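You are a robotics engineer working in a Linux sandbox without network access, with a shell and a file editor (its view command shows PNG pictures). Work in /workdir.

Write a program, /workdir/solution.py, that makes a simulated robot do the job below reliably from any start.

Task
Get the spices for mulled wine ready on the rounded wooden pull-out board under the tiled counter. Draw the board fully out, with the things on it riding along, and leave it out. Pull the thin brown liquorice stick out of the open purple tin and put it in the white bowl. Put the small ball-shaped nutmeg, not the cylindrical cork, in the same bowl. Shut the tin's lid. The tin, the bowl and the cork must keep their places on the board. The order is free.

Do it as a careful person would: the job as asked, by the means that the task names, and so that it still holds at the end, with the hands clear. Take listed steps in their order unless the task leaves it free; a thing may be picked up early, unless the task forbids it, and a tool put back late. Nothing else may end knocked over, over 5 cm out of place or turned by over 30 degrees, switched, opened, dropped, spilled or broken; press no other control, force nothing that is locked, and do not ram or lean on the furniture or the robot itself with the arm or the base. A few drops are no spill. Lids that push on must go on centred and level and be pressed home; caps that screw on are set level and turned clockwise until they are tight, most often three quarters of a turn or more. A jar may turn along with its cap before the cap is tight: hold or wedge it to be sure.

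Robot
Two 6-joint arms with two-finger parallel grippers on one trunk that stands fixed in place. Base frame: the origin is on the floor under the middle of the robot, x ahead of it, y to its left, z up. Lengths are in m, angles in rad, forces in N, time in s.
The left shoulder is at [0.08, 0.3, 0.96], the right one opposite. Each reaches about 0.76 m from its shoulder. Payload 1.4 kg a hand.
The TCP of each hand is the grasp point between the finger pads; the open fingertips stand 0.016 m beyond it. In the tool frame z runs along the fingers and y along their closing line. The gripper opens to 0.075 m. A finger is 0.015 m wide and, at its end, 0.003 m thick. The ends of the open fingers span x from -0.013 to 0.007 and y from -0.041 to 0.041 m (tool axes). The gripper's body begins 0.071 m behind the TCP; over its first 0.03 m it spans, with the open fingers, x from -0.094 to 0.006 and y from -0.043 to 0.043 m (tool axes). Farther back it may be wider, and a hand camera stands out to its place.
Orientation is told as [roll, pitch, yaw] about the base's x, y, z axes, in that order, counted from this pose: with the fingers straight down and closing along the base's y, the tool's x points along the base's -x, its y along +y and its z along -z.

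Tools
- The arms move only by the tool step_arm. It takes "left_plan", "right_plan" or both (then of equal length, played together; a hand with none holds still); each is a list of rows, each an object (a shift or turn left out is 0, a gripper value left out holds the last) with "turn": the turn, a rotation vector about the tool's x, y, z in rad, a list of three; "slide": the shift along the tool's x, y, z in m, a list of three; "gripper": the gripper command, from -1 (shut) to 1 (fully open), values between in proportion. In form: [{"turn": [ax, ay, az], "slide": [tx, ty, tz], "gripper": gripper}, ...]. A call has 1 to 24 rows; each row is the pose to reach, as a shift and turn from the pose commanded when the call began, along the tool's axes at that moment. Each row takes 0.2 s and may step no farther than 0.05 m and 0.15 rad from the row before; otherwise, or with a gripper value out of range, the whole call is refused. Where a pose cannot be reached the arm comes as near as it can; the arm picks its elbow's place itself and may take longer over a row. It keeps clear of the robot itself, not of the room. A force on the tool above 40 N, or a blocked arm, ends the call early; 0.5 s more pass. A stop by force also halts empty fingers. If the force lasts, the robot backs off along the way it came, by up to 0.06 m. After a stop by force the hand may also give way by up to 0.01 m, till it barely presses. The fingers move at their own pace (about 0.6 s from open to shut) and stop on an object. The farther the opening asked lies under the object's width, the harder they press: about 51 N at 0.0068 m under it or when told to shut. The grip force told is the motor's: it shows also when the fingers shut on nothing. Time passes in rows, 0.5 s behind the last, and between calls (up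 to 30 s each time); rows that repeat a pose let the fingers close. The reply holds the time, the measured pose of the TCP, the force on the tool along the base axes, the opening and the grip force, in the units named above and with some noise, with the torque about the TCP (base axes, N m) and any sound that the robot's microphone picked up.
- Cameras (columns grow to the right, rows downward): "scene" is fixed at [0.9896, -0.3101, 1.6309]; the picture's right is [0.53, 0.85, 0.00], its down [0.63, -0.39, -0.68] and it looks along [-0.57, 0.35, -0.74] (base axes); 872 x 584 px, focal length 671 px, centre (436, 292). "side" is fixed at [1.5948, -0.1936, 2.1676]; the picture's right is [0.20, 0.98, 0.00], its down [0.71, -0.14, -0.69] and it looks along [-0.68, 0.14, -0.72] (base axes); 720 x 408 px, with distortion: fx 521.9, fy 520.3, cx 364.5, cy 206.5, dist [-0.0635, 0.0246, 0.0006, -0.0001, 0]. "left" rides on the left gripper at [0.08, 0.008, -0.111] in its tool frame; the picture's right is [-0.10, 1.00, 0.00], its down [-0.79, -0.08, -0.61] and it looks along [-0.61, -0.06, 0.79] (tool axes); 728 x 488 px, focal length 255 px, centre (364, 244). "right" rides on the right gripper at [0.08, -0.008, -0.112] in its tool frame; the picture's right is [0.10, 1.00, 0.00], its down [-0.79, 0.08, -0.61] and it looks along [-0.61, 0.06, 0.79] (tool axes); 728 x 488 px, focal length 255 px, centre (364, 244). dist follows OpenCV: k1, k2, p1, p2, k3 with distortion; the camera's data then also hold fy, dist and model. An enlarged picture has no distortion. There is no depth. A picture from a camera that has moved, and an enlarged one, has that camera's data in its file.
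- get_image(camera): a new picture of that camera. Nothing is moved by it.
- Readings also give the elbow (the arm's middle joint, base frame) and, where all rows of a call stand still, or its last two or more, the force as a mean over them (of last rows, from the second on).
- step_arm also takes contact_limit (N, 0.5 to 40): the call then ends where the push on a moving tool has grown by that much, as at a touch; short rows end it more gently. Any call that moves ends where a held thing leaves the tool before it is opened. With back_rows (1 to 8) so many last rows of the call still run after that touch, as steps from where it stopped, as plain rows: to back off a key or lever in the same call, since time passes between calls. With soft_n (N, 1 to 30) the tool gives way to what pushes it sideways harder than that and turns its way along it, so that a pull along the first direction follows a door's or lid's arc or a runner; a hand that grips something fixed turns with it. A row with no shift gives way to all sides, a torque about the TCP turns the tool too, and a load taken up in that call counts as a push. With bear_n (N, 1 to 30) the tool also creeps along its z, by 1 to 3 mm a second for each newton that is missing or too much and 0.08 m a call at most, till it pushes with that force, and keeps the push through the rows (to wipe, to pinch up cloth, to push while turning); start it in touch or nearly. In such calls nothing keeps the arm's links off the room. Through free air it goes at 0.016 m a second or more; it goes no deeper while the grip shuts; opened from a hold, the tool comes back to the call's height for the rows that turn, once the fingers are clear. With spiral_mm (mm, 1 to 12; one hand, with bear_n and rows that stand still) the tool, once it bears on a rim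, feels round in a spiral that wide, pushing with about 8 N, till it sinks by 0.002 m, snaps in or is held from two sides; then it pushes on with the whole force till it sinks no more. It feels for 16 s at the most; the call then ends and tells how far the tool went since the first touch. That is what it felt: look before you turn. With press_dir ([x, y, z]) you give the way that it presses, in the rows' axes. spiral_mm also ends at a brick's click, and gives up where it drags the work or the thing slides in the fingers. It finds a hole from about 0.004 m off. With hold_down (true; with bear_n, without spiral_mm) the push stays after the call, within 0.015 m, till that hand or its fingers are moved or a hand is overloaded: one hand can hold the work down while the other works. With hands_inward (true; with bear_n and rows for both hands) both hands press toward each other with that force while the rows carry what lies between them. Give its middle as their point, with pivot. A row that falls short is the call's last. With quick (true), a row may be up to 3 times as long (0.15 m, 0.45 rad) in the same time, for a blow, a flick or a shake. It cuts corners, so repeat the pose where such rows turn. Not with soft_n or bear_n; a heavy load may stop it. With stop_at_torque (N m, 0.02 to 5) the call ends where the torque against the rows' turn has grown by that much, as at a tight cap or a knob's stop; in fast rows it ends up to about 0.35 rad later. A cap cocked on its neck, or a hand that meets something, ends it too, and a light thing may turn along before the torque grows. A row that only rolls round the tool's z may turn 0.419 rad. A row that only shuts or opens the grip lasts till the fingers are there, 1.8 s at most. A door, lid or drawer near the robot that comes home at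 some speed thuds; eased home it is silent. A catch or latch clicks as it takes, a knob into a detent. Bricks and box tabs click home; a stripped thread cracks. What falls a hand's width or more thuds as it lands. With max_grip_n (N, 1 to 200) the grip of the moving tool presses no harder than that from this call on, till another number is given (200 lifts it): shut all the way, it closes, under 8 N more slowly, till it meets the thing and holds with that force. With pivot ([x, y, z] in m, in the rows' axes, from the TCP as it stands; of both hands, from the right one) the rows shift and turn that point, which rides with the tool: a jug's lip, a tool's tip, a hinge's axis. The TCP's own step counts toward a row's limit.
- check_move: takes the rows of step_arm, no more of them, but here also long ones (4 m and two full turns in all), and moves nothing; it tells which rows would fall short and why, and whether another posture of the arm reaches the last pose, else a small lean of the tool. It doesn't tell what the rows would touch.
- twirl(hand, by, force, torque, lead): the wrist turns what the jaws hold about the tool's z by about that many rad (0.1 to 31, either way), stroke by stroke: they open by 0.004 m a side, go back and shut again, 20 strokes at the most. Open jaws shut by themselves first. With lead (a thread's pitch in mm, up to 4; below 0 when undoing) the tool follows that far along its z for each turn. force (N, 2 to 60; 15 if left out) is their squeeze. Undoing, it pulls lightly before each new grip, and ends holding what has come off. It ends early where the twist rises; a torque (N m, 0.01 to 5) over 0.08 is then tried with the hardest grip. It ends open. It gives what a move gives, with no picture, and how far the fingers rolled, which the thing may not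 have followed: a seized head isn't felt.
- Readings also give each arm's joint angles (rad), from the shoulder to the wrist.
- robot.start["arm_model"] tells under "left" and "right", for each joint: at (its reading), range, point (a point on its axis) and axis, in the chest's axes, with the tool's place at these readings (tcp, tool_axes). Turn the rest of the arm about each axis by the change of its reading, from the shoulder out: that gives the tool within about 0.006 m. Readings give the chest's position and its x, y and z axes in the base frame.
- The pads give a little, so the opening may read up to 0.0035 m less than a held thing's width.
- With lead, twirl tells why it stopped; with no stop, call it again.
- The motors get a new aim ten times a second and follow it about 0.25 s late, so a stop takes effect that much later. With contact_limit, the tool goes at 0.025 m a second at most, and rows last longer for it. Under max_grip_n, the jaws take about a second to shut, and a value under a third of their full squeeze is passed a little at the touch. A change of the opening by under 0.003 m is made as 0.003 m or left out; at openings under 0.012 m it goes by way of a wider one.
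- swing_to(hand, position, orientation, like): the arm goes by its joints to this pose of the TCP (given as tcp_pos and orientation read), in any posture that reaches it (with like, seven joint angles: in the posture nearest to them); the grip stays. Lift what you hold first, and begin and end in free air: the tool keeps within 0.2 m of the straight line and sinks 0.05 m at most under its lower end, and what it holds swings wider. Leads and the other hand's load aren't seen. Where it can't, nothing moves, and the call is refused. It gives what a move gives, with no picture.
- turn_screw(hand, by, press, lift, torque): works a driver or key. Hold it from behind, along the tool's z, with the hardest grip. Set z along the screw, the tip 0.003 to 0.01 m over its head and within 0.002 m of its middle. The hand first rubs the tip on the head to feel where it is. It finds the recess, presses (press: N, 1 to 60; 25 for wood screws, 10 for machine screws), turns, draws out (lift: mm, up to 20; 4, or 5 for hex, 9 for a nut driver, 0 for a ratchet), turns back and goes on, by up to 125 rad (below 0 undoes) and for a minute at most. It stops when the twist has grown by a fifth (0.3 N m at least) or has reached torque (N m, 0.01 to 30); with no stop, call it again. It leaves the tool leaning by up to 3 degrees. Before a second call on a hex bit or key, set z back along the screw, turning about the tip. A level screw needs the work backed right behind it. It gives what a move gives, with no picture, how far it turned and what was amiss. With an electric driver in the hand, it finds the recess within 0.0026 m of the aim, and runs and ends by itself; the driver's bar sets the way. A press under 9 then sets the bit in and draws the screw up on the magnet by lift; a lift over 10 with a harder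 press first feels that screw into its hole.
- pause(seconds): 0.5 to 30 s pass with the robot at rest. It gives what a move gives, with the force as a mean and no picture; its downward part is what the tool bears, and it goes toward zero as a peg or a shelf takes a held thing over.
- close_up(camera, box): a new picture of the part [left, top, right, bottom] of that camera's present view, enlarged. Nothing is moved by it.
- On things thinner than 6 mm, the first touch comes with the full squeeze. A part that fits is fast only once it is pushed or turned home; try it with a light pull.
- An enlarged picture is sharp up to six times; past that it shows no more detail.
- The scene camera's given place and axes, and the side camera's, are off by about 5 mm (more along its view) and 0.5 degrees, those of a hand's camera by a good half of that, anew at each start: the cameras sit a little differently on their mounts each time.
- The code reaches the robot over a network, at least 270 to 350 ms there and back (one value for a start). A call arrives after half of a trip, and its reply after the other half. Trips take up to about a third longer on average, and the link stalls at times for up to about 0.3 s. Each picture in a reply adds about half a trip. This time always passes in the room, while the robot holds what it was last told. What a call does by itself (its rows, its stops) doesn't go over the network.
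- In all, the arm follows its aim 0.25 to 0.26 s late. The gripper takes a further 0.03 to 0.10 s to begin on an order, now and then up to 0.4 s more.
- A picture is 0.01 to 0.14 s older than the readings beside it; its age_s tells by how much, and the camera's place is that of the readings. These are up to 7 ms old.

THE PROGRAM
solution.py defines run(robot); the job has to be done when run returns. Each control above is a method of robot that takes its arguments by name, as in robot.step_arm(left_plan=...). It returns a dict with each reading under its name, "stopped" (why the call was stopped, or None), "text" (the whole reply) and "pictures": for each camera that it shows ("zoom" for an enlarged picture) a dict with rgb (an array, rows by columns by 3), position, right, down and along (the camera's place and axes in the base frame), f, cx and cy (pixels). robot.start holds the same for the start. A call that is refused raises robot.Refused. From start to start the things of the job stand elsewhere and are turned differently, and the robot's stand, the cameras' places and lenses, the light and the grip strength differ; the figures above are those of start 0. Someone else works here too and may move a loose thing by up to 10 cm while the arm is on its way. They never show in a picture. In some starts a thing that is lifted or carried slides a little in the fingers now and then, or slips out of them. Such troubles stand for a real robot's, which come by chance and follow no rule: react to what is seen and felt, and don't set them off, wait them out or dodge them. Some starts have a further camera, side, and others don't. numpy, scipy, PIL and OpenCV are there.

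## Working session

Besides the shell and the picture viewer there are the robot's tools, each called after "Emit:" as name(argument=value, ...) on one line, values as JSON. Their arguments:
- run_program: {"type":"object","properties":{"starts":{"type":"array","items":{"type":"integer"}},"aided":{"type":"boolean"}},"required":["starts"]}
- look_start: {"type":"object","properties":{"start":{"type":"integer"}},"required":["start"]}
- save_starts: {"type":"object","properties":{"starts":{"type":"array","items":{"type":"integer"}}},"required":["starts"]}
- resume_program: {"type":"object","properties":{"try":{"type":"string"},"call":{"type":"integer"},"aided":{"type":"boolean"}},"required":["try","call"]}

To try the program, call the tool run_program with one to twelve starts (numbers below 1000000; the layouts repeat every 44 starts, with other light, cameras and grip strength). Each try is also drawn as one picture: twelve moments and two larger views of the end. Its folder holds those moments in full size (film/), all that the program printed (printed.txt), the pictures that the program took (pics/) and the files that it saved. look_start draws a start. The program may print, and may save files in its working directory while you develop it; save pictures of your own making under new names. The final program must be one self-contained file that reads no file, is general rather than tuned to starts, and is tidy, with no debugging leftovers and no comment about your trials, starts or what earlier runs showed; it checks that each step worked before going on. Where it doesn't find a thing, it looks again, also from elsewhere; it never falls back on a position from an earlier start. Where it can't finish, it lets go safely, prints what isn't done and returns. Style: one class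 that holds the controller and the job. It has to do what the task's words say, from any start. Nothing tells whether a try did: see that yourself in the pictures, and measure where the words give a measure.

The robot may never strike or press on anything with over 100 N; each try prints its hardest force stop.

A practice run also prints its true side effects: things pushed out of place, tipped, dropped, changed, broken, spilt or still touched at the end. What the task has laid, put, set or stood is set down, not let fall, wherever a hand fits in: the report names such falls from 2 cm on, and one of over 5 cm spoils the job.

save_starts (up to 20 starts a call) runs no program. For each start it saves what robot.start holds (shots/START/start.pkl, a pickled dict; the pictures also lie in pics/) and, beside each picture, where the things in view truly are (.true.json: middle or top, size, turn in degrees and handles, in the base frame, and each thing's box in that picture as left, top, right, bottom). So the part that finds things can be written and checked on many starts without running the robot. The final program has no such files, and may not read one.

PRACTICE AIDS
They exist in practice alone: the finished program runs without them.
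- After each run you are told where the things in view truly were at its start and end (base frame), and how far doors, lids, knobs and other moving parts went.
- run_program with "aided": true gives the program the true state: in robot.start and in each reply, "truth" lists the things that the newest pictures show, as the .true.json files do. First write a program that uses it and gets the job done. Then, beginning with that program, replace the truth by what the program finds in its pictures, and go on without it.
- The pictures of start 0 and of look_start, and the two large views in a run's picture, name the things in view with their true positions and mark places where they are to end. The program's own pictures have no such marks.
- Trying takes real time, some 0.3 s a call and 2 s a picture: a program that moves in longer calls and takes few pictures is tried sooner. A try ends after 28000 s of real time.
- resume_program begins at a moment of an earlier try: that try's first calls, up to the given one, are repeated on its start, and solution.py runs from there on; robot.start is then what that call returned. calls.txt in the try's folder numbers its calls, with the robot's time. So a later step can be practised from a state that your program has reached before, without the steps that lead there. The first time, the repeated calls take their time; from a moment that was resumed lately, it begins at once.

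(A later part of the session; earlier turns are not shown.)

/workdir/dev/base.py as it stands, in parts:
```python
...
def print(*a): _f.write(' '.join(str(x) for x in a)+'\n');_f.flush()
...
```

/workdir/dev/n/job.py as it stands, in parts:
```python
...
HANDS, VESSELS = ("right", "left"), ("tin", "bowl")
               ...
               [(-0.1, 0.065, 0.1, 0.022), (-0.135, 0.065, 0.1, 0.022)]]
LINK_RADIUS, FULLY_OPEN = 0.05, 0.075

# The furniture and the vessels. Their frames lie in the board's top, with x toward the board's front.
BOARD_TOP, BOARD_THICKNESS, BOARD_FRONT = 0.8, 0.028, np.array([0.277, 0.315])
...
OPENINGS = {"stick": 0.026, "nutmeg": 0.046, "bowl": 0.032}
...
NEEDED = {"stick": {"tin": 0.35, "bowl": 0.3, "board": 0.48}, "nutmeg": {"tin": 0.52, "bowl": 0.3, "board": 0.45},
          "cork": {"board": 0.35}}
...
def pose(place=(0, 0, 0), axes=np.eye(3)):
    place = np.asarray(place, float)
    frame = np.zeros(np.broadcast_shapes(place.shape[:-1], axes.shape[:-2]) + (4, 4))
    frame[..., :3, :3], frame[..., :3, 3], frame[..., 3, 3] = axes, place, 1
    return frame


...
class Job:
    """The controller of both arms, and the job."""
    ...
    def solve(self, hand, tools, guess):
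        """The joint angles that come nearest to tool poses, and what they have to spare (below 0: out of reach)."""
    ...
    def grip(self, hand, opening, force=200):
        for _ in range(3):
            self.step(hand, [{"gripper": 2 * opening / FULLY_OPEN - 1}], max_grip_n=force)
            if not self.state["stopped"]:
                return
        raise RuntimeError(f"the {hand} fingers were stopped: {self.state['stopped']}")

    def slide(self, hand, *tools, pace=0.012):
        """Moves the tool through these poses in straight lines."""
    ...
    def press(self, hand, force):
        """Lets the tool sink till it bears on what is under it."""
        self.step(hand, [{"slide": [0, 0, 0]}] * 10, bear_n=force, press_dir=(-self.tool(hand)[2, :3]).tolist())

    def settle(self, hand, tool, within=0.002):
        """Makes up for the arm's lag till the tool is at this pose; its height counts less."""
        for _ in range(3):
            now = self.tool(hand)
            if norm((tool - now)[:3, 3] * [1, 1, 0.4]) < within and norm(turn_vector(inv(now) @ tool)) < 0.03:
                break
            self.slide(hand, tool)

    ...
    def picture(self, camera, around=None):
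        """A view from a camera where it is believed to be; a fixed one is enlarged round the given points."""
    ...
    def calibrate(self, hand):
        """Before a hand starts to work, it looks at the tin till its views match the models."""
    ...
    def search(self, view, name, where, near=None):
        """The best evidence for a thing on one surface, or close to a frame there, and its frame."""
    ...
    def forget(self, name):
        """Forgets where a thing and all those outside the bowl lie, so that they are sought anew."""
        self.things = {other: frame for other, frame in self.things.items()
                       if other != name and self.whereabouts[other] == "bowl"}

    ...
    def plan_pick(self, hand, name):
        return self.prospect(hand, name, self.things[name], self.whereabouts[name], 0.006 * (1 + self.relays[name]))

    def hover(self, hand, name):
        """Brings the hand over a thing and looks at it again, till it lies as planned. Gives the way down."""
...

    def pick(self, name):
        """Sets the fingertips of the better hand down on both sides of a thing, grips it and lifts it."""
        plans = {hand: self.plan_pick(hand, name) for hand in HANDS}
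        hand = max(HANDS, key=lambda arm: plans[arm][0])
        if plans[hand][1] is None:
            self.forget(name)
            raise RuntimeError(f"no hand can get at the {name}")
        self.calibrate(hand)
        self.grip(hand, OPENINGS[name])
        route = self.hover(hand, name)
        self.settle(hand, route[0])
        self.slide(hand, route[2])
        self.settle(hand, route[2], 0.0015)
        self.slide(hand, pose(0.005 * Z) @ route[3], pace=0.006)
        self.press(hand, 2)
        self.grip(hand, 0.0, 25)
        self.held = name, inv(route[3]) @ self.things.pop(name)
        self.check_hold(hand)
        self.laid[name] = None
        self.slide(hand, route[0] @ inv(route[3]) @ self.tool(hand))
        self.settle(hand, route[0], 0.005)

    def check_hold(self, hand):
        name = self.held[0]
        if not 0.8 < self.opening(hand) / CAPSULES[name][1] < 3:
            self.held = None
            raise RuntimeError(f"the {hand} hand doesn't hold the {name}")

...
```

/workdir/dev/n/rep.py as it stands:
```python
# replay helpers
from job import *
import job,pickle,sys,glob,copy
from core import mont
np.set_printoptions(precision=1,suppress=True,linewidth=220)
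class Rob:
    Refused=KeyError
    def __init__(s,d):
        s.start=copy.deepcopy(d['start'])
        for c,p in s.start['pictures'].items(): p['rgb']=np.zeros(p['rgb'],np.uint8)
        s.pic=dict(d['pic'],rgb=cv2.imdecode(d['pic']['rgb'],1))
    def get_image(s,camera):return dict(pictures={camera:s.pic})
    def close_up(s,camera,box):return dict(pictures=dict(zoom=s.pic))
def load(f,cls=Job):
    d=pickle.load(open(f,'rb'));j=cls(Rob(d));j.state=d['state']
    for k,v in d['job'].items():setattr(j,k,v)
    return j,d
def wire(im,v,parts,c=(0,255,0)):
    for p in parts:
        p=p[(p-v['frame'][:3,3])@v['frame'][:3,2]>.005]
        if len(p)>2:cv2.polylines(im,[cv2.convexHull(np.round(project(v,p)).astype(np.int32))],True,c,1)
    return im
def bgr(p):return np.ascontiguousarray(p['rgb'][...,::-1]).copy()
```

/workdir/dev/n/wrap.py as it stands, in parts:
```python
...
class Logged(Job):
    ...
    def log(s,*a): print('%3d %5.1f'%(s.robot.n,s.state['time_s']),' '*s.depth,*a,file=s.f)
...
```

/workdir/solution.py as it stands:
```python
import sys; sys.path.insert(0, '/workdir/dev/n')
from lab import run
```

```bash
cd /workdir/dev/n; cat wrap.py stub.py lab.py; cat lg.py; cat w7.py
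```

```text
# practice wrapper: logs what job.py does, saves views for replay
import sys,pickle,copy,time,traceback,builtins
import numpy as np, cv2
import job
from job import *
np.set_printoptions(precision=1,suppress=True,linewidth=200)
NAMES={'stick':'liquorice root','nutmeg':'nutmeg'}
class Proxy:
    def __init__(s,r): s.r=r;s.start=r.start;s.Refused=r.Refused;s.T={};s.n=0;s.note(r.start)
    def note(s,o):
        s.fresh=set()
        tr=o.get('truth') or []
        tr=tr['things'] if isinstance(tr,dict) else tr
        for t in tr: s.T[t['name']]=t;s.fresh.add(t['name'])
        if o.get('pictures'): s.pics=o['pictures']
    def __getattr__(s,k):
        f=getattr(s.r,k)
        def g(**a):
            o=f(**a);s.n+=1;s.note(o);return o
        return g
class Logged(Job):
    def __init__(s,r):
        s.f=open('log.txt','w',buffering=1);s.k=0;s.depth=0;Job.__init__(s,Proxy(r));job.print=lambda *a:(s.log('PRINT',*a),builtins.print(*a))
    def log(s,*a): print('%3d %5.1f'%(s.robot.n,s.state['time_s']),' '*s.depth,*a,file=s.f)
    def off(s):
        T=s.robot.T
        return np.r_[s.frames['tin'][:2,3]-T['sweet tin']['centre'][:2],0] if 'sweet tin' in T and 'tin' in s.frames else np.zeros(3)
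    def step(s,hand,rows,**o):
        Job.step(s,hand,rows,**o);st=s.state
        x=[l[:200] for l in st['text'].split('\n') if 'heard' in l or 'reach' in l or 'short' in l]
        if st['stopped'] or x: s.log('!!',hand,st['stopped'],x,'F',np.array(st[hand+'_force']))
    def grip(s,hand,o,force=200):
        Job.grip(s,hand,o,force);s.log('grip',hand,'%.3f -> %.4f'%(o,s.opening(hand)),'F',np.array(s.state[hand+'_force']))
    def slide(s,hand,*tools,**k):
        Job.slide(s,hand,*tools,**k);m=(s.tool(hand)-tools[-1])[:3,3]*1e3
        if s.verbose:s.log('slide miss',m,'F',np.array(s.state[hand+'_force']))
    verbose=False
    def travel(s,hand,goal):
        q0=s.joints(hand);rec=[];pl=s.play;s.play=lambda h,p,pc:(rec.append(p),pl(h,p,pc))
        try:Job.travel(s,hand,goal)
        finally: del s.play
        pickle.dump(dict(hand=hand,q0=q0,path=rec[0],job={k:getattr(s,k) for k in('error','frames','things','lid','held')},opening=s.opening(hand)),open('path%03d.pkl'%s.robot.n,'wb'))
        g=s.clearance(hand,rec[0],s.opening(hand));m=(s.tool(hand)-s.chain(hand,goal)[0])[:3,3]*1e3
        if s.held or g.min()<.025 or norm(m)>12:s.log('travel',hand,'gap %.0f (ends %.0f %.0f)'%(g.min()*1e3,g[0]*1e3,g[-1]*1e3),'miss',m)
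    def align(s,*a):
        r=Job.align(s,*a);s.al=r;return r
    def picture(s,camera,around=None):
        before=copy.deepcopy({k:getattr(s,k) for k in('camera_shift','error','doubt','frames','things','whereabouts','lid','held','working')})
        v=Job.picture(s,camera,around);p=s.robot.pics;p=dict(p.get('zoom') or p[camera]);p['rgb']=cv2.imencode('.png',p['rgb'])[1]
        s.k+=1;v['id']=s.k
        pickle.dump(dict(camera=camera,around=around,pic=p,job=before,state={k:x for k,x in s.state.items() if k!='pictures'},T=s.robot.T,fresh=s.robot.fresh,caller=[f.name for f in traceback.extract_stack() if f.filename.endswith('job.py')],
            start={k:({c:{a:(b if a!='rgb' else b.shape) for a,b in q.items()} for c,q in x.items()} if k=='pictures' else x) for k,x in s.robot.start.items()}),open('v%03d.pkl'%s.k,'wb'))
        return v
    def look(s,camera,around=None):
        t=s.tool(camera) if camera in HANDS else s.frames['tin'].copy()
        v=Job.look(s,camera,around)
        if camera in HANDS:
            n=s.tool(camera);s.log('look#%d'%s.k,camera,'%d/%d'%s.al[2:],'OK' if v['matched'] else 'NOMATCH','d',(n-t)[:3,3]*1e3,np.degrees(turn_vector(n@inv(t))),'err',np.degrees(s.error[camera][:6]),s.error[camera][6:]*1e3)
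        else:s.log('look#%d'%s.k,camera,'%d/%d'%s.al[2:],v is not None,'dtin',(s.frames['tin']-t)[:2,3]*1e3,'off',s.off()[:2]*1e3)
        return v
    def press(s,hand,force):
        a=s.tool(hand);Job.press(s,hand,force);b=s.tool(hand)
        s.log('press',force,'d',(b-a)[:3,3]*1e3,'tips %.1f'%(1e3*apply(b,np.vstack(finger_blocks(s.opening(hand))[:2]))[:,2].min()),'F',np.array(s.state[hand+'_force']))
    def hover(s,hand,name):
        s.route=Job.hover(s,hand,name);return s.route
    def check_hold(s,hand):
        if getattr(s,'route',None) is not None:
            s.log('grasp miss',(inv(s.route[3])@s.tool(hand))[:3,3]*1e3,np.degrees(turn_vector(inv(s.route[3])@s.tool(hand))));s.route=None
        Job.check_hold(s,hand)
    def recognise(s,view,name,*a):
        s.sr=[];r=Job.recognise(s,view,name,*a);T=s.robot.T;t=T.get(NAMES.get(name,name));e=''
        if r and t:
            f=s.things[name];e='err %s'%((f[:3,3]-t['centre']-s.off())*1e3).round()+(' dyaw %.0f'%((np.degrees(np.arctan2(f[1,0],f[0,0]))-t['yaw']+90)%180-90) if name=='stick' else '')
        s.log('  rec',name,s.whereabouts[name] if r else 'NO',' '.join(s.sr),e,'' if NAMES.get(name,name) in s.robot.fresh else '(unseen)');return r
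    def search(s,view,name,where,near=None):
        sc,f=Job.search(s,view,name,where,near);s.sr.append('%s:%.2f'%(where[:3] if near is None else 'near'+name[0],sc));return sc,f
    def xsearch(s,view,name,where,near=None):
        sc,f=Job.search(s,view,name,where,near);T=s.robot.T;t=T.get(NAMES.get(name)) or next((x for k,x in T.items() if name in k),None)
        e=''
        if t: e='err %s'%((f[:3,3]-t['centre']-s.off())*1e3)+(' dyaw %.0f'%((np.degrees(np.arctan2(f[1,0],f[0,0]))-t['yaw']+90)%180-90) if name=='stick' else '')
        s.log('  search' if near is None else '  near',name,where,'%.2f'%sc,e or (f[:3,3]*1e3).round());return sc,f
    def see_lid(s):
        a=Job.see_lid(s);s.log('lid#%d'%s.k,round(np.degrees(s.lid)) if a else 'UNSEEN',s.robot.T.get('sweet tin lid',{}).get('now'));return a
    def pull(s,*a):
        r=Job.pull(s,*a);s.log('pull',r,'room %.3f'%a[2],'F',np.array(s.state['right_force']));return r
    def ride(s,g):
        r=Job.ride(s,g);s.log('ride#%d'%s.k,r*1e3,g*1e3,s.robot.T.get('pull-out board',{}).get('now'));return r
    def plan_grasp(s,hand,name,frame,where,*a):
        r=Job.plan_grasp(s,hand,name,frame,where,*a)
        if not s.quiet:s.log('plan',hand,name,where,'%.0f'%(r[0]*1e3),'' if r[1] is None else 'tilt %.0f'%np.degrees(np.arccos(-r[1][-1][2,2])))
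        return r
    quiet=False
    def plan_relay(s,*a):
        s.quiet=True;r=Job.plan_relay(s,*a);s.quiet=False;s.log('relay %.0f'%(r[0]*1e3));return r
    def plan_into_bowl(s,*a):
        r=Job.plan_into_bowl(s,*a);s.quiet or s.log('bowlplan',a[0],'%.0f'%(r[0]*1e3));return r
def traced(n):
    def f(s,*a):
        s.log('>',n,*[x for x in a if isinstance(x,str)]);s.depth+=1
        try:return getattr(Job,n)(s,*a)
        finally:s.depth-=1
    setattr(Logged,n,f)
for n in 'keep_bowl draw_board pick put_down locate shut_lid back_off let_go'.split():traced(n)
def run(robot):
    j=Logged(robot);t=time.process_time()
    try:j.run()
    except Exception:
        j.log(traceback.format_exc());raise
    j.log('cpu %.0f'%(time.process_time()-t))

class Assisted(Logged):
    """practice only: wrong detections are replaced by the truth; extra pictures are taken"""
    def true(s,name):
        tn=NAMES.get(name,name)
        if tn not in s.robot.fresh: return None
        t=s.robot.T[tn];f=pose(np.array(t['centre'])+s.off())
        f=f@turn(Z,np.radians(t['yaw'])) if name=='stick' else f@turn(Y,np.pi/2*(name=='cork'))
        p=f[:3,3];w='bowl' if norm((p-s.frames['bowl'][:3,3])[:2])<.055 else 'tin' if (np.abs((inv(s.frames['tin'])@f)[:2,3])<TIN_HALF).all() else 'board'
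        return f,w
    def recognise(s,view,name,*a):
        r=Logged.recognise(s,view,name,*a);t=s.true(name)
        if r and t is not None and not(norm((inv(t[0])@s.things[name])[:3,3]*[.4 if name=='stick' else 1,1,.3])<(.03 if t[1]=='bowl' else .02) and s.whereabouts[name]==t[1]):
            s.log('WRONG',name)
        return r
def run_assisted(robot):
    j=Assisted(robot);t=time.process_time()
    try:j.run()
    except Exception:
        j.log(traceback.format_exc());raise
    j.log('cpu %.0f'%(time.process_time()-t))

class Dropper(Assisted):
    """practice only: the fingers open once or twice on the way, to try the recovery"""
    def __init__(s,r):
        Assisted.__init__(s,r);g=np.random.default_rng(int(abs(sum(r.start['left_force']+r.start['right_torque']))*1e4))
        s.due={'stick':g.integers(1,8),'nutmeg':g.integers(1,7)}
    def step(s,hand,rows,**o):
        if s.held and 'slide' in rows[0] and len(rows)>1:
            n=s.held[0];s.due[n]-=1
            if s.due[n]==0:
                Assisted.step(s,hand,rows[:max(1,len(rows)//2)],**o)
                s.log('PRINT DROP',n,'from %.0f'%((s.tool(hand)[2,3]-.8)*1e3))
                Job.step(s,hand,[{'gripper':2*(s.opening(hand)+.012)/.075-1}]);Job.step(s,hand,[{'gripper':-1}],max_grip_n=25)
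                s.state['stopped']='the thing left the tool';return
        Assisted.step(s,hand,rows,**o)
def run_dropping(robot):
    j=Dropper(robot);t=time.process_time()
    try:j.run()
    except Exception:
        j.log(traceback.format_exc());raise
    j.log('cpu %.0f'%(time.process_time()-t))

class Stop(Exception):pass
class Watcher(Assisted):
    """practice only: the tin's true place after each call of the first pick"""
    watch=False
    def hover(s,hand,name):
        r=Assisted.hover(s,hand,name);s.watch=True;s.goal=r[3];s.t0=None;s.peek(hand)
        s.log('gaps',s.clearance(hand,s.solve(hand,r,s.joints(hand))[0],s.opening(hand),True)*1e3);return r
    def peek(s,hand):
        s.robot.close_up(camera='scene',box=[0,0,872,584]);t=s.robot.T['sweet tin'];c=np.array(t['centre'])
        if s.t0 is None:s.t0=c
        R=s.frames['tin'][:3,:3].T
        s.log('   tin',R@(c-s.t0)*1e3,t['yaw'],'tool',R@(s.tool(hand)-s.goal)[:3,3]*1e3,np.degrees(turn_vector(inv(s.goal)@s.tool(hand))),'F',R@np.array(s.state[hand+'_force']),'gap %.0f'%(1e3*s.clearance(hand,s.joints(hand),s.opening(hand),True)),[f.name for f in traceback.extract_stack() if f.filename.endswith('job.py')][-3:])
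    def step(s,hand,rows,**o):
        Assisted.step(s,hand,rows,**o)
        if s.watch:s.peek(hand)
    def put_down(s,hand):raise Stop
def run_watching(robot):
    j=Watcher(robot)
    try:j.run()
    except Stop:pass

def resumed(robot,run,first,last,cls=None):
    """practice only: a job with the state of an earlier try's view"""
    cls=cls or Assisted
    a=pickle.load(open('/workdir/runs/%s/v%03d.pkl'%(run,first),'rb'));d=pickle.load(open('/workdir/runs/%s/v%03d.pkl'%(run,last),'rb'))
    now=robot.start;st=d['start']
    for p in st['pictures'].values():p['rgb']=np.zeros(p['rgb'],np.uint8)
    class R:
        start=st;Refused=robot.Refused
        def __getattr__(s,k):return getattr(robot,k)
    j=cls(R());j.state=dict(d['state'],**{k:v for k,v in now.items() if k!='pictures'})
    for k,v in d['job'].items():setattr(j,k,v)
    f=a['job']['frames'];j.places={n:inv(f['board'])@f[n] for n in('tin','bowl')}
    return j

def run_mixed(robot):
    """practice only: about half of the tries do without the side camera"""
    j=Assisted(robot);t=time.process_time()
    if int(abs(sum(robot.start['left_force']+robot.start['right_force']))*10+.5)%2:j.fixed_cameras=['scene']
    builtins.print('cameras',*j.fixed_cameras)
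    try:j.run()
    except Exception:
        j.log(traceback.format_exc());raise
    j.log('cpu %.0f'%(time.process_time()-t))
import sys; sys.path.insert(0, '/workdir/dev/n')
from wrap import run_assisted as run
# practice only: how the nutmeg behaves in the grip
from wrap import *
class Lab(Assisted):
    def picture(s,camera,around=None):
        s.k+=1;return Job.picture(s,camera,around)
    def travel(s,hand,goal):Job.travel(s,hand,goal)
    trace=None
    def step(s,hand,rows,**o):
        Assisted.step(s,hand,rows,**o)
        if s.trace is not None:s.trace.append(s.opening(hand))
    def take(s):
        s.locate('nutmeg');s.pick('nutmeg');return True
    def run(s,trials=20,forces=(25,),angles=(0,15,30,40,50,60,75,90)):
        for h in HANDS:s.centre_camera(h)
        s.persist(3,s.survey);s.persist(4,s.draw_board);s.persist(3,s.shut_lid)
        s.persist(4,s.take);h=s.working
        sp=apply(s.frames['board'],grid(np.arange(-.1,.26,.01),np.arange(-.28,.28,.01),[.2]));low=sp-.14*Z
        r=norm((sp-s.base(h))[:,:2],axis=1)
        m=np.minimum(np.minimum(np.min([s.distance(low+d*Z)+d for d in(0,)],0)*0+1,s.inside_edge(sp)),1)
        for n,rad in(('tin',.085),('bowl',.075)):m=np.minimum(m,norm((sp-s.frames[n][:3,3])[:,:2],axis=1)-rad)
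        m=np.minimum(m,apply(inv(s.frames['counter']),sp)[:,0]-.03)-np.maximum(r-.52,0)*2
        c=sp[m.argmax()]*[1,1,0]+.8105*Z;s.log('LAB spot',h,c*1e3,m.max()*1e3)
        tw=c-s.base(h);h0=np.arctan2(tw[1],tw[0])
        def tool_at(p,hd):
            t=pose(p)@pointing(hd,np.radians(21))@pose([.004,0,-.008])
            t[2,3]+=p[2]-.0105-apply(t,np.vstack(finger_blocks(.046)[:2]))[:,2].min();return t
        hd=h0;s.approach(h,pose(.06*Z)@tool_at(c,hd))
        g=np.random.default_rng(int(abs(sum(s.robot.start['left_force']+s.robot.start['right_torque']))*1e4));k0=g.integers(3)
        for k in range(trials):
            if s.held:
                s.slide(h,pose(.004*Z)@tool_at(c,hd),pace=.008);s.settle(h,pose(.004*Z)@tool_at(c,hd),.004)
                s.grip(h,.046);s.held=None;s.things['nutmeg']=pose(c);s.whereabouts['nutmeg']='board'
            else:s.grip(h,.046)
            s.slide(h,pose(.06*Z)@tool_at(c,hd))
            if not s.spot('nutmeg',[h]):s.locate('nutmeg')
            T=s.robot.T['nutmeg'];ax=np.radians(T['yaw']);p=s.things['nutmeg'][:3,3]
            if norm(p-c)>.04:
                s.log('LAB far');s.persist(3,s.take)
                if s.working!=h:return
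                s.approach(h,pose(.06*Z)@tool_at(c,hd));continue
            want=np.radians(g.choice(angles));F=forces[(k+k0)%len(forces)]
            opts=np.array([ax+a*want+b*np.pi for a in(-1,1) for b in(-2,-1,0,1,2)]);hd=opts[np.abs(opts-h0).argmin()]
            s.slide(h,pose(.06*Z)@tool_at(p,hd),pace=.02);s.spot('nutmeg',[h])
            if 'nutmeg' not in s.things:continue
            p=s.things['nutmeg'][:3,3];fwd=g.choice([-.006,-.003,0,.003,.006,.009,.012]);t=tool_at(p+fwd*np.array([np.cos(hd),np.sin(hd),0]),hd)
            s.slide(h,pose(.018*Z)@t);s.settle(h,pose(.018*Z)@t,.0015);s.slide(h,pose(.005*Z)@t,pace=.006);s.press(h,2)
            Assisted.picture(s,h);v0=s.k
            s.trace=[];s.grip(h,0.,min(F,25))
            Assisted.picture(s,h)
            s.held='nutmeg',inv(t)@s.things.pop('nutmeg');res='held';t0=s.state['time_s'];gf=s.state[h+'_grasp_force']
            try:
                s.check_hold(h);s.slide(h,pose(.025*Z)@tool_at(c,hd))
                for _ in range(1):
                    w=[pose(np.r_[g.uniform(-.035,.035,2),.03]+c)@turn(Z,h0-hd+g.uniform(-.6,.6))@pose(-c)@tool_at(c,hd) for _ in range(3)]
                    s.slide(h,*w,pace=.014)
                hd=h0+g.uniform(-.3,.3);s.slide(h,pose(.025*Z)@tool_at(c,hd),pace=.014);s.check_hold(h)
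            except RuntimeError as e:
                res='FELL' if s.opening(h)<.008 else str(e)
                if s.opening(h)<.008:s.held=None
            s.log('v%d fwd %.0f'%(v0,fwd*1e3),'LAB',h,'F',F,'%.0f'%gf,'angle %.0f'%np.degrees(want),res,'%.0fs'%(s.state['time_s']-t0),' '.join('%.1f'%(x*1e3) for x in s.trace));s.trace=None
def run(robot):
    j=Lab(robot)
    try:j.run()
    except Exception:j.log('LAB',traceback.format_exc())
# short digest of run logs
import sys,glob,re
for pat in sys.argv[1:]:
  for r in sorted(glob.glob('/workdir/runs/'+pat),key=lambda p:(p.split('_')[0],int(p.split('start')[-1]))):
    L=open(r+'/log.txt').read().split('\n');o=[]
    for l in L:
        t=l[10:].strip();n=l[:3].strip()
        if t.startswith('press'):
            m=re.match(r'press (\d+) d \[(.*?)\] tips (\S+)',t);o.append('p%s(%s,dz%s)'%(m[1],m[3],m[2].split()[-1]))
        elif t.startswith('> pick'):o.append('| '+t[7:10])
        elif t.startswith('grip') and ' 0.000 ->' in t:o.append(t[5].upper()+'%.0f'%(1e3*float(t.split()[4])))
        elif t.startswith('relay'):o.append(t.replace(' ',''))
        elif t.startswith('lid#'):o.append('lid'+'/'.join(t.split()[1:]))
        elif t.startswith(('PRINT','WRONG','Traceback')):o.append('**%s %s**'%(n,t.replace('PRINT ','')[:70]))
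        elif t.startswith('!!') and 'None' not in t:o.append('**%s %s**'%(n,t[:60]))
        elif 'thud' in t:o.append('thud')
        elif 'NOMATCH' in t:o.append('nomatch@'+n)
        elif t.startswith('rec') and ' NO ' in t and 'unseen' not in t:o.append('no-%s@%s'%(t[4:7],n))
    print(r.split('/')[-1],L[-2][4:9],' '.join(o))
from rep import *
import re
R=[]
for f in sorted(glob.glob('/workdir/runs/'+sys.argv[1]+'/log.txt')):
    for l in open(f):
        m=re.search(r'v(\d+) fwd (\S+) LAB (\w+) F (\d+) (\d+) angle (\d+) (.*) (\d+)s (.*)',l)
        if not m:continue
        o=np.array(m[9].split(),float);h=m[3]
        j,d=load(f[:-7]+'v%03d.pkl'%int(m[1]));v=j.picture(h);t=j.tool(h)
        tips=apply(t,np.vstack(finger_blocks(j.opening(h))[:2]))[:,2].min()
        up=pose((.8-tips)*Z);v['frame']=up@v['frame'];t=up@t
        sc,fr=j.search(v,'nutmeg','board',j.things['nutmeg']);p=(inv(t)@fr)[:3,3]*1e3;q=(inv(j.tool(h))@j.things['nutmeg'])[:3,3]*1e3
        R.append((p[0],f[-12:-8],int(m[1]),h[0],int(m[2]),sc,p,q,tips,int(m[6]),m[7],o))
R.sort(key=lambda r:r[0])
for r in R:print(*r[1:5],'%.2f'%r[5],r[6],r[7],'%.0f'%(r[8]*1e3),r[9],r[10][:4],r[11][0],r[11].min(),'*'*int(np.ptp(r[11])>.9))
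pickle.dump(R,open('w7.pkl','wb'))
```

```bash
cd /workdir/dev/n; OMP_NUM_THREADS=1 python3 - <<'E'
import pickle,numpy as np
np.set_printoptions(precision=1,suppress=True,linewidth=200)
R=pickle.load(open('w7.pkl','rb'))
print(len(R))
for r in R:print(*r[1:5],'%.2f'%r[5],r[6],r[7],'%.0f'%(r[8]*1e3),r[9],r[10][:4])
E
```

```text
99
t310 29 l -6 0.29 [-14.   -0.8  11.8] [-10.4   1.    7.7] 798 75 FELL
t310 53 l -3 0.10 [-13.4  -1.   11.5] [-7.1 -0.2  6.4] 798 0 held
t310 84 l -6 0.52 [-12.7   1.   11.3] [-9.2  0.8  8.9] 799 60 FELL
t313 36 r -6 0.60 [-11.9   0.3  10.9] [-10.7  -0.3   8.6] 798 0 held
t313 44 r -6 0.60 [-11.3   1.2  10.7] [-9.9 -0.2  7.6] 798 40 FELL
t313 96 r -3 0.60 [-9.   1.3  9.9] [-8.3  0.6  7.5] 798 50 FELL
t313 68 r -6 0.60 [-7.8  1.3  9.4] [-9.6 -0.8 10.8] 801 0 held
t313 64 r -3 0.60 [-7.   2.5  9. ] [-5.9  0.   6.3] 798 75 held
t174 84 l -3 0.60 [-7.   6.1  9.4] [-7.2  5.   9.7] 800 90 held
t324 25 l 0 0.59 [-6.1 -1.   8.7] [-5.8 -0.8  5.9] 798 15 held
t313 72 r -3 0.60 [-4.7  0.6  8.2] [-4.2  0.6  5.3] 798 0 held
t174 80 l -3 0.60 [-4.7 -1.6  8.3] [-7.1 -0.6  9.2] 800 0 held
t313 20 r 0 0.60 [-4.6 -0.   8.1] [-4.  -0.4  7.6] 800 90 held
t324 73 l -3 0.60 [-4.6  1.7  8. ] [-7.8  0.2  8.2] 799 50 held
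t324 37 l -6 0.54 [-4.5  0.   8.2] [-7.7 -1.9  9.4] 800 50 held
t324 21 l -3 0.60 [-3.7  3.6  7.8] [-6.6  0.4  7.2] 798 75 held
t310 80 l -6 0.60 [-3.4 -1.   7.7] [-8.9 -2.3  9.4] 800 30 held
t324 61 l -3 0.60 [-3.2  2.5  7.6] [-6.9  0.6  8.4] 799 60 held
t310 57 l -6 0.60 [-2.7  2.8  7.4] [-9.6  0.3  8.7] 799 30 held
t313 92 r 0 0.60 [-2.5  0.8  7.3] [-4.2 -1.2  8.4] 800 90 held
t324 81 l -3 0.59 [-2.3  4.   7.3] [-7.3  0.4  8.9] 800 30 held
t313 24 r 3 0.60 [-1.5  2.   7. ] [-0.4  1.8  5.2] 799 30 held
t324 65 l -3 0.60 [-1.5  5.1  6.9] [-6.8  0.6  8.8] 800 15 held
t313 48 r 3 0.60 [-1.1  4.2  6.8] [-0.3  2.6  3.8] 797 50 held
t319 62 r -6 0.60 [-1.1 -1.   6.7] [-7.9 -0.8 10.7] 801 60 held
t324 93 l 0 0.60 [-0.6  2.9  6.6] [-3.1  1.1  7.5] 800 60 held
t319 74 r -6 0.60 [-0.6 -5.   7. ] [-4.  -5.2  9.5] 801 40 held
t313 28 r 3 0.60 [-0.5 -3.8  6.7] [ 1.3 -4.2  4.9] 799 90 held
t174 76 l 0 0.52 [ 0.1 -1.   6.4] [-3.4 -0.1  7.1] 799 30 held
t313 76 r 6 0.60 [0.2 2.5 6.3] [1.7 1.3 4.4] 799 60 held
t313 88 r 6 0.60 [0.4 0.1 6.1] [1.4 0.2 5.4] 800 40 held
t174 52 l -3 0.60 [0.5 2.9 6.2] [-3.1  2.5  8.2] 800 15 held
t319 50 r 0 0.60 [ 0.5 -1.4  6.1] [-2.5 -0.2  8.4] 801 30 held
t310 33 l 0 0.60 [0.6 1.9 6.2] [-3.9  1.1  3.5] 796 75 held
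t174 36 l 0 0.60 [0.8 0.7 6. ] [-3.5  0.4  7.9] 800 40 held
t174 28 l 3 0.60 [ 0.9 -1.3  6. ] [-0.8 -0.3  7.8] 801 0 held
t310 45 l -3 0.60 [ 1.  -2.6  6.3] [-3.5 -3.   9.5] 801 40 held
t310 96 l -3 0.60 [1.  0.8 5.9] [-7.2  1.   8.4] 799 50 held
t319 54 r -6 0.60 [ 1.1 -1.7  5.9] [-4.5 -0.4  9.5] 801 40 held
t324 97 l 3 0.60 [1.2 2.6 6. ] [-2.3  0.3  6.8] 800 75 held
t319 70 r 0 0.60 [ 1.3 -3.   5.8] [-3.3 -1.2  8.4] 801 90 held
t313 60 r 12 0.60 [1.5 3.  5.7] [6.2 0.2 1.2] 797 50 held
t319 94 r 3 0.60 [ 1.9 -5.   5.8] [-0.3 -2.4  6.1] 799 30 held
t310 72 l 0 0.60 [2.3 2.4 5.5] [-2.6  0.6  8. ] 801 50 held
t174 68 l 0 0.60 [ 2.3 -1.2  5.4] [-0.3 -2.   7.6] 801 0 held
t324 49 l 3 0.52 [ 2.4 -0.9  5.4] [-0.5 -0.6  5.2] 799 90 held
t319 90 r 3 0.00 [ 2.5 20.9  5.5] [-1.1 -0.2  7.2] 800 90 held
t324 77 l 0 0.60 [2.5 1.8 5.4] [-4.1  0.9  7.5] 800 60 held
t319 78 r 3 0.60 [ 2.5 -1.7  5.3] [-0.7 -1.6  6.6] 800 0 held
t313 52 r 9 0.57 [2.6 0.2 5.3] [ 4.5 -0.5  2.9] 798 40 held
t319 58 r 0 0.60 [ 2.6 -0.6  5.3] [-1.4 -1.7  8.1] 801 40 held
t310 25 l 0 0.59 [2.7 0.4 5.4] [-1.5 -0.7  8.1] 801 0 held
t174 92 l 0 0.56 [ 2.8 -0.8  5.4] [-1.2  0.4  8.1] 801 15 held
t174 40 l 3 0.60 [ 2.9 -1.1  5.3] [-0.7  0.8  7.7] 801 75 held
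t310 88 l 3 0.59 [3.3 2.2 5.2] [-2.1  0.1  4.9] 798 15 held
t174 32 l 6 0.60 [ 3.4 -1.8  5. ] [ 1.1 -0.3  6.2] 800 50 held
t313 32 r 9 0.60 [3.6 0.6 5. ] [5.6 1.2 2.6] 798 40 held
t324 33 l 0 0.60 [3.8 1.2 4.9] [-3.5 -0.1  7.2] 800 40 held
t319 98 r 3 0.60 [ 3.8 -0.8  4.8] [-0.7 -1.2  6.5] 800 0 held
t324 69 l 6 0.60 [3.9 3.  4.8] [ 1.4 -0.4  4.6] 799 15 held
t310 49 l 0 0.59 [ 4.  -2.6  5.2] [-2.4 -3.2  9.9] 802 90 held
t324 53 l 6 0.60 [4.3 1.7 4.7] [ 1.3 -0.8  5. ] 799 40 held
t174 56 l 3 0.60 [4.7 2.5 4.5] [3.  0.9 6.3] 801 15 held
t310 68 l 3 0.59 [ 5.  -0.2  4.5] [-1.   0.1  7.2] 800 30 held
t310 92 l 6 0.52 [ 5.  -0.2  4.4] [ 2.9 -0.1  4. ] 799 30 held
t174 44 l 9 0.60 [5.  0.5 4.4] [ 4.3 -0.5  3.8] 799 40 held
t324 89 l 3 0.59 [5.1 3.6 4.5] [0.9 1.3 6.2] 800 60 held
t324 29 l 9 0.59 [5.1 1.2 4.3] [3.8 0.4 2.9] 798 50 held
t313 40 r 12 0.60 [5.2 0.4 4.3] [ 7.1 -0.2  3.5] 800 90 held
t324 45 l 3 0.59 [5.2 4.5 4.3] [-0.2  1.1  6.4] 800 50 held
t313 84 r 9 0.60 [ 5.6 -1.2  4.2] [ 5.9 -0.8  3.9] 800 90 held
t319 30 r 3 0.60 [ 5.8 -2.4  4.1] [ 2.  -1.6  6.3] 801 40 held
t313 80 r 9 0.60 [ 5.9 -1.   4. ] [ 6.7 -1.4  3.4] 800 0 held
t174 72 l 9 0.59 [6.3 2.7 3.9] [4.5 0.7 5.5] 801 75 held
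t174 96 l 12 0.59 [ 6.4 -0.3  4.1] [6.2 1.7 4.4] 800 50 held
t319 82 r 6 0.60 [ 6.5 -0.8  3.8] [ 2.2 -1.1  5.5] 800 30 held
t174 24 l 9 0.59 [6.5 1.4 4. ] [5.2 1.5 5.2] 801 90 held
t324 41 l 9 0.59 [6.8 0.4 3.7] [6.  1.9 3.2] 799 90 FELL
t310 61 l 6 0.60 [6.9 4.9 3.7] [4.1 0.6 5. ] 800 30 FELL
t310 21 l 6 0.56 [7.1 2.7 3.6] [2.6 0.9 6.5] 801 50 FELL
t310 41 l 6 0.59 [ 7.5 -1.   3.4] [ 4.2 -1.   4.4] 800 0 FELL
t174 60 l 6 0.54 [ 7.6 -4.   3.4] [ 6.9 -1.2  6. ] 802 40 held
t310 37 l 12 0.59 [8.4 1.1 3.2] [ 6.   0.7 -0.2] 796 15 held
t324 85 l 9 0.60 [ 8.6 -1.3  3. ] [ 5.5 -0.8  3.8] 800 15 held
t319 38 r 9 0.50 [ 8.7 10.9  5. ] [ 5.  36.2  0.9] 798 0 held
t319 66 r 9 0.60 [ 8.8 -0.4  3. ] [ 4.8 -0.4  6.1] 801 60 held
t319 86 r 9 0.60 [ 9.  -5.   2.8] [ 5.1 -1.6  4. ] 800 75 FELL
t174 88 l 9 0.57 [ 9.9 -4.   2.5] [ 6.  -1.   5.1] 801 75 FELL
t319 26 r 12 0.59 [10.2 -3.3  2.4] [ 7.5 -0.5  4.2] 801 75 FELL
t310 76 l 9 0.60 [10.4  1.8  2.3] [5.5 1.  3.7] 799 90 held
t319 46 r 9 0.60 [10.8 -0.3  2.1] [ 5.7 -1.2  5. ] 801 0 held
t174 48 l 9 0.60 [11.1  1.2  2.1] [8.  0.2 3.4] 800 40 held
t174 20 l 12 0.60 [11.2  2.4  2.1] [7.6 0.5 5.1] 802 30 FELL
t319 34 r 3 0.00 [11.4 19.2  1.9] [0.2 1.5 6.6] 800 90 held
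t313 56 r 12 0.58 [11.8  4.3  1.7] [10.9  2.5  0.5] 799 60 FELL
t324 57 l 12 0.60 [12.1  2.4  1.8] [9.9 0.3 3.4] 801 0 FELL
t319 42 r 9 0.60 [12.3 -0.4  1.5] [ 7.4 -1.3  4.6] 801 0 held
t174 64 l 12 0.60 [12.9  1.5  1.4] [8.8 0.5 5.3] 802 30 FELL
t319 22 r 12 0.60 [14.9  2.8  0.5] [10.6  1.4  4.2] 802 30 held
```

```bash
cd /workdir/dev/n; python3 - <<'E'
s=open('job.py').read()
old=s[s.index('    def pick(self, name):'):s.index('    def check_hold(self, hand):')]
new='''    def misaim(self, hand, name, height):
        """The level shift that brings a ball to the pads' middle, if it is seen well off it.

        The fingertips stand beside the ball, which tells the tool's true height.
        """
        view, tool = self.picture(hand), self.tool(hand)
        level = pose((height - tool[2, 3]) * Z)
        view["frame"] = level @ view["frame"]
        score, frame = self.search(view, name, self.whereabouts[name], self.things[name])
        miss = (inv(level @ tool) @ frame)[:2, 3] - PAD_MIDDLE
        off = score > NEEDED[name]["board"] and (np.abs(miss) > PAD_LEEWAY).any()
        return np.append(np.linalg.solve(tool[:2, :2].T, miss), 0) * off

    def straddle(self, hand, name, route):
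        """Sets the fingertips down on both sides of a thing, till it lies well between them. Gives the way taken."""
        self.settle(hand, route[0])
        for last in (name == "stick", False, True):
            self.slide(hand, route[2])
            self.settle(hand, route[2], 0.0015)
            self.slide(hand, pose(0.005 * Z) @ route[3], pace=0.006)
            self.press(hand, 2)
            shift = 0 * X if last else self.misaim(hand, name, route[3, 2, 3])
            if not shift.any():
                return route
            self.slide(hand, route[2])
            route, self.things[name] = pose(shift) @ route, pose(shift) @ self.things[name]

    def pick(self, name):
        """Grips a thing with the better hand and lifts it."""
        plans = {hand: self.plan_pick(hand, name) for hand in HANDS}
        hand = max(HANDS, key=lambda arm: plans[arm][0])
        if plans[hand][1] is None:
            self.forget(name)
            raise RuntimeError(f"no hand can get at the {name}")
        self.calibrate(hand)
        self.grip(hand, OPENINGS[name])
        route = self.straddle(hand, name, self.hover(hand, name))
        self.grip(hand, 0.0, 25)
        self.held = name, inv(route[3]) @ self.things.pop(name)
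        self.check_hold(hand)
        self.laid[name] = None
        self.slide(hand, route[0] @ inv(route[3]) @ self.tool(hand))
        self.settle(hand, route[0], 0.005)

'''
s=s.replace(old,new)
s=s.replace('''LINK_RADIUS, FULLY_OPEN = 0.05, 0.075
''','''LINK_RADIUS, FULLY_OPEN = 0.05, 0.075
PAD_MIDDLE, PAD_LEEWAY = np.array([-0.001, 0]), np.array([0.0035, 0.006])
''')
open('job.py','w').write(s)
w=open('wrap.py').read()
if 'def misaim' not in w:
    w=w.replace('''    def hover(s,hand,name):
        s.route=Job.hover(s,hand,name);return s.route
''','''    def hover(s,hand,name):
        s.route=Job.hover(s,hand,name);return s.route
    def misaim(s,hand,name,h):
        s.sr=[];s.found=None;r=Job.misaim(s,hand,name,h);t=s.tool(hand);t[2,3]=h
        s.log('AIM#%d'%s.k,hand,s.sr[0],(inv(t)@s.found)[:3,3]*1e3,'shift',r[:2]*1e3,'tilt %.0f'%np.degrees(np.arccos(-t[2,2])));return r
''',1)
    w=w.replace("sc,f=Job.search(s,view,name,where,near);s.sr.append(","sc,f=Job.search(s,view,name,where,near);s.found=f;s.sr.append(",1)
    open('wrap.py','w').write(w)
l=open('lg.py').read()
if 'AIM' not in l:
    l=l.replace("        elif t.startswith('relay')","        elif t.startswith('AIM'):\n            m=re.match(r'AIM#(\\d+) \\w+ \\w+:(\\S+) \\[(.*?)\\] shift \\[(.*?)\\] tilt (\\d+)',t);o.append('<#%s %s x%s y%s t%s%s>'%(m[1],m[2],*m[3].split()[:2],m[5],' !'*any(float(x) for x in m[4].split())))\n        elif t.startswith('relay')")
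    open('lg.py','w').write(l)
E
awk 'length>120' job.py; cp stub.py /workdir/solution.py; cat /workdir/solution.py; OMP_NUM_THREADS=1 python3 -c "import wrap"
```

```text
import sys; sys.path.insert(0, '/workdir/dev/n')
from wrap import run_assisted as run
```

Emit:
run_program(starts=[59,323,135,108,15,103], aided=true)

```text
start 59: the program ran to its end; ended at 329 s after 183 calls; force stops 0; side effects: none; picture: runs/069_start59/film.png
truly, at the start (base frame, m): pull-out board middle [0.799, 0.215, 0.786], slid to 0.05 (shut 0.0, open 0.2); liquorice root middle [0.553, 0.129, 0.809], turned -45.0 degrees; soup bowl middle [0.592, -0.03, 0.83], turned -45.0 degrees; nutmeg middle [0.448, 0.123, 0.809], turned 109.0 degrees; sweet tin lid middle [0.502, 0.077, 0.918], turned to 110.0 degrees (shut 0.0, open 110.0); sweet tin middle [0.556, 0.132, 0.832], turned 135.0 degrees; cork middle [0.747, -0.03, 0.821], turned -45.0 degrees
truly, at the end (base frame, m): pull-out board middle [0.693, 0.109, 0.786], slid to 0.2 (shut 0.0, open 0.2); liquorice root middle [0.477, -0.146, 0.818], turned -70.0 degrees; soup bowl middle [0.486, -0.136, 0.83], turned -45.0 degrees; nutmeg middle [0.493, -0.135, 0.813], turned 16.0 degrees; sweet tin lid middle [0.454, 0.029, 0.868], turned to -0.0 degrees (shut 0.0, open 110.0)
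truly, parts that move: pull-out board slides from 0 (shut) to 200 (open) mm: 50 at the start, 50 to 200 on the way, 200 at the end; sweet tin lid turns from 0 (shut) to 110 (open) degrees: 110 at the start, -0 to 110 on the way, -0 at the end
Done.

start 323: the program ran to its end; ended at 386 s after 207 calls; force stops 0; side effects: none; picture: runs/069_start323/film.png
truly, at the start (base frame, m): pull-out board middle [0.799, 0.215, 0.786], slid to 0.05 (shut 0.0, open 0.2); liquorice root middle [0.553, 0.129, 0.809], turned -45.0 degrees; soup bowl middle [0.592, -0.03, 0.83], turned -45.0 degrees; nutmeg middle [0.448, 0.123, 0.809], turned 109.0 degrees; sweet tin lid middle [0.502, 0.077, 0.918], turned to 110.0 degrees (shut 0.0, open 110.0); sweet tin middle [0.556, 0.132, 0.832], turned 135.0 degrees; cork middle [0.747, -0.03, 0.821], turned -45.0 degrees
truly, at the end (base frame, m): pull-out board middle [0.693, 0.109, 0.786], slid to 0.2 (shut 0.0, open 0.2); liquorice root middle [0.501, -0.13, 0.82], turned -35.0 degrees; soup bowl middle [0.486, -0.136, 0.83], turned -45.0 degrees; nutmeg middle [0.492, -0.143, 0.813], turned 18.0 degrees; sweet tin lid middle [0.453, 0.027, 0.868], turned to -0.0 degrees (shut 0.0, open 110.0)
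truly, parts that move: pull-out board slides from 0 (shut) to 200 (open) mm: 50 at the start, 50 to 200 on the way, 200 at the end; sweet tin lid turns from 0 (shut) to 110 (open) degrees: 110 at the start, -0 to 110 on the way, -0 at the end
the left hand doesn't hold the stick
Done.

start 135: the program ran to its end; ended at 352 s after 201 calls; force stops 0; side effects: none; picture: runs/069_start135/film.png
truly, at the start (base frame, m): pull-out board middle [0.905, 0.179, 0.786], slid to 0.05 (shut 0.0, open 0.2); liquorice root middle [0.704, 0.138, 0.809], turned -45.0 degrees; soup bowl middle [0.77, -0.084, 0.83], turned 51.0 degrees; nutmeg middle [0.646, 0.064, 0.809], turned -57.0 degrees; sweet tin lid middle [0.652, 0.087, 0.918], turned to 110.0 degrees (shut 0.0, open 110.0); sweet tin middle [0.707, 0.141, 0.832], turned 135.0 degrees
truly, at the end (base frame, m): pull-out board middle [0.799, 0.073, 0.786], slid to 0.1999 (shut 0.0, open 0.2); liquorice root middle [0.66, -0.178, 0.819], turned -5.0 degrees; soup bowl middle [0.664, -0.19, 0.83], turned 51.0 degrees; nutmeg middle [0.667, -0.196, 0.813], turned -103.0 degrees; sweet tin lid middle [0.603, 0.035, 0.868], turned to -0.0 degrees (shut 0.0, open 110.0); spark button middle [0.297, 0.841, 0.916], slid to -0.0 (shut 0.0, open 0.004)
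truly, parts that move: pull-out board slides from 0 (shut) to 200 (open) mm: 50 at the start, 50 to 200 on the way, 199.9 at the end; sweet tin lid turns from 0 (shut) to 110 (open) degrees: 110 at the start, -0 to 110 on the way, -0 at the end; spark button slides from 0 (shut) to 4 (open) mm: -0 at the start, -0 to -0 on the way, -0 at the end
the right hand doesn't hold the stick
Done.

start 108: the program ran to its end; ended at 342 s after 191 calls; force stops 0; side effects: none; picture: runs/069_start108/film.png
truly, at the start (base frame, m): pull-out board middle [0.799, 0.215, 0.786], slid to 0.05 (shut 0.0, open 0.2); liquorice root middle [0.601, 0.177, 0.809], turned -45.0 degrees; soup bowl middle [0.699, -0.058, 0.83], turned 131.0 degrees; nutmeg middle [0.512, 0.099, 0.809], turned 54.0 degrees; sweet tin lid middle [0.55, 0.125, 0.918], turned to 110.0 degrees (shut 0.0, open 110.0); sweet tin middle [0.605, 0.18, 0.832], turned 135.0 degrees
truly, at the end (base frame, m): pull-out board middle [0.693, 0.109, 0.786], slid to 0.1999 (shut 0.0, open 0.2); liquorice root middle [0.602, -0.158, 0.816], turned -27.0 degrees; soup bowl middle [0.593, -0.164, 0.83], turned 131.0 degrees; nutmeg middle [0.583, -0.169, 0.813], turned 63.0 degrees; sweet tin lid middle [0.499, 0.075, 0.868], turned to -0.0 degrees (shut 0.0, open 110.0); sweet tin middle [0.499, 0.074, 0.832], turned 135.0 degrees
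truly, parts that move: pull-out board slides from 0 (shut) to 200 (open) mm: 50 at the start, 50 to 200 on the way, 199.9 at the end; sweet tin lid turns from 0 (shut) to 110 (open) degrees: 110 at the start, -0 to 110 on the way, -0 at the end
Done.

start 15: the program ran to its end; ended at 368 s after 199 calls; force stops 0; side effects: none; picture: runs/069_start15/film.png
truly, at the start (base frame, m): pull-out board middle [0.799, 0.215, 0.786], slid to 0.05 (shut 0.0, open 0.2); liquorice root middle [0.553, 0.129, 0.809], turned -45.0 degrees; soup bowl middle [0.592, -0.03, 0.83], turned -45.0 degrees; nutmeg middle [0.448, 0.123, 0.809], turned 109.0 degrees; sweet tin lid middle [0.502, 0.077, 0.918], turned to 110.0 degrees (shut 0.0, open 110.0); sweet tin middle [0.556, 0.132, 0.832], turned 135.0 degrees; cork middle [0.747, -0.03, 0.821], turned -45.0 degrees
truly, at the end (base frame, m): pull-out board middle [0.693, 0.109, 0.786], slid to 0.2 (shut 0.0, open 0.2); liquorice root middle [0.491, -0.152, 0.82], turned -12.0 degrees; soup bowl middle [0.486, -0.136, 0.83], turned -45.0 degrees; nutmeg middle [0.494, -0.138, 0.813], turned 17.0 degrees; sweet tin lid middle [0.454, 0.027, 0.868], turned to -0.0 degrees (shut 0.0, open 110.0)
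truly, parts that move: pull-out board slides from 0 (shut) to 200 (open) mm: 50 at the start, 50 to 200 on the way, 200 at the end; sweet tin lid turns from 0 (shut) to 110 (open) degrees: 110 at the start, -0 to 110 on the way, -0 at the end
the left hand doesn't hold the stick
Done.

start 103: the program ran to its end; ended at 325 s after 178 calls; force stops 0; side effects: none; picture: runs/069_start103/film.png
truly, at the start (base frame, m): pull-out board middle [0.799, 0.215, 0.786], slid to 0.05 (shut 0.0, open 0.2); liquorice root middle [0.553, 0.129, 0.809], turned -45.0 degrees; soup bowl middle [0.592, -0.03, 0.83], turned -45.0 degrees; nutmeg middle [0.448, 0.123, 0.809], turned 109.0 degrees; sweet tin lid middle [0.502, 0.077, 0.918], turned to 110.0 degrees (shut 0.0, open 110.0); sweet tin middle [0.556, 0.132, 0.832], turned 135.0 degrees; cork middle [0.747, -0.03, 0.821], turned -45.0 degrees
truly, at the end (base frame, m): pull-out board middle [0.693, 0.109, 0.786], slid to 0.1999 (shut 0.0, open 0.2); liquorice root middle [0.47, -0.145, 0.823], turned -39.0 degrees; soup bowl middle [0.486, -0.136, 0.83], turned -45.0 degrees; nutmeg middle [0.487, -0.138, 0.813], turned 49.0 degrees; sweet tin lid middle [0.457, 0.027, 0.868], turned to -0.0 degrees (shut 0.0, open 110.0)
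truly, parts that move: pull-out board slides from 0 (shut) to 200 (open) mm: 50 at the start, 50 to 200 on the way, 199.9 at the end; sweet tin lid turns from 0 (shut) to 110 (open) degrees: 110 at the start, -0 to 110 on the way, -0 at the end
Done.
```

```bash
cd /workdir/dev/n; python3 lg.py '069_*'; grep -h AIM /workdir/runs/069_*/log.txt
```

```text
069_start15 361.0 no-nut@10 R30 | sti p2(800.7,dz-7.7) L9 relay14 lid110/110.0 R0 thud p3(869.3,dz-5.3) lid0/-0.0 | nut p2(798.9,dz-10.1) <#28 0.49 x-1.7 y4.2 t21> L22 no-sti@136 | sti p2(799.0,dz-7.4) L0 **156 the left hand doesn't hold the stick** no-sti@161 | sti p2(798.7,dz-8.1) L9 lid0/-0.0 **199 Done.**
069_start59 322.7 no-nut@11 R30 | sti p2(800.3,dz-12.3) L9 relay14 lid110/110.0 R0 p3(870.1,dz-5.3) lid0/-0.0 | nut p2(797.8,dz-8.5) <#29 0.49 x-6.4 y3.3 t21 !> p2(798.7,dz-13.8) <#30 0.50 x0.5 y5.8 t21> L22 no-sti@143 | sti p2(797.0,dz-8.) L9 lid0/-0.0 **183 Done.**
069_start103 318.3 R31 | sti p2(799.7,dz-6.) L9 relay14 lid110/110.0 R0 thud p3(867.2,dz-7.) lid0/-0.0 | nut p2(797.8,dz-10.6) <#26 0.50 x0.1 y2. t21> L24 no-sti@138 | sti p2(796.5,dz-10.) L9 lid0/-0.0 **178 Done.**
069_start108 335.6 R34 | sti p2(801.2,dz-11.) L9 relay20 lid110/110.0 R0 thud p3(870.8,dz-2.2) lid0/-0.0 | nut p2(797.6,dz-7.8) <#25 0.60 x-4.7 y-1.6 t21 !> p2(797.0,dz-18.9) <#26 0.60 x2. y-3.7 t22> R21 no-sti@146 | sti p2(798.2,dz-7.2) R9 lid0/-0.0 **191 Done.**
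069_start135 345.3 R30 | sti p2(805.5,dz-4.) L9 relay14 lid110/110.0 R0 thud p3(870.5,dz-2.8) lid0/-0.0 | nut p2(797.1,dz-4.) <#25 0.60 x-3.5 y2. t21> R23 no-sti@135 | sti p2(799.8,dz-8.9) R0 **156 the right hand doesn't hold the stick** no-sti@161 | sti p2(798.2,dz-4.9) R9 no-sti@190 lid0/-0.0 **201 Done.**
069_start323 379.0 no-nut@10 no-nut@11 R29 | sti p2(800.2,dz-13.2) L9 relay14 lid110/110.0 R0 thud p3(869.8,dz-6.1) lid0/-0.0 **111 WRONG nutmeg** | nut p2(797.6,dz-8.5) <#29 0.50 x-3. y0.1 t21> L22 no-sti@145 | sti p2(796.3,dz-11.5) L0 **161 the left hand doesn't hold the stick** | sti nomatch@174 p2(794.9,dz-11.2) L9 lid0/-0.0 **207 Done.**
121 217.0   AIM#26 left nearn:0.50 [0.1 2.  6.3] shift [-0.  0.] tilt 21
125 221.1   AIM#25 right nearn:0.60 [-4.7 -1.6  8.1] shift [ 4.  -1.6] tilt 21
131 229.9   AIM#26 right nearn:0.60 [ 2.  -3.7  5.5] shift [-0. -0.] tilt 22
120 212.6   AIM#25 right nearn:0.60 [-3.5  2.   7.6] shift [0. 0.] tilt 21
120 220.0   AIM#28 left nearn:0.49 [-1.7  4.2  6.9] shift [-0.  0.] tilt 21
129 232.0   AIM#29 left nearn:0.50 [-3.   0.1  7.4] shift [0. 0.] tilt 21
120 214.0   AIM#29 left nearn:0.49 [-6.4  3.3  8.7] shift [1.8 6.4] tilt 21
127 223.9   AIM#30 left nearn:0.50 [0.5 5.8 5.9] shift [-0.  0.] tilt 21
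```

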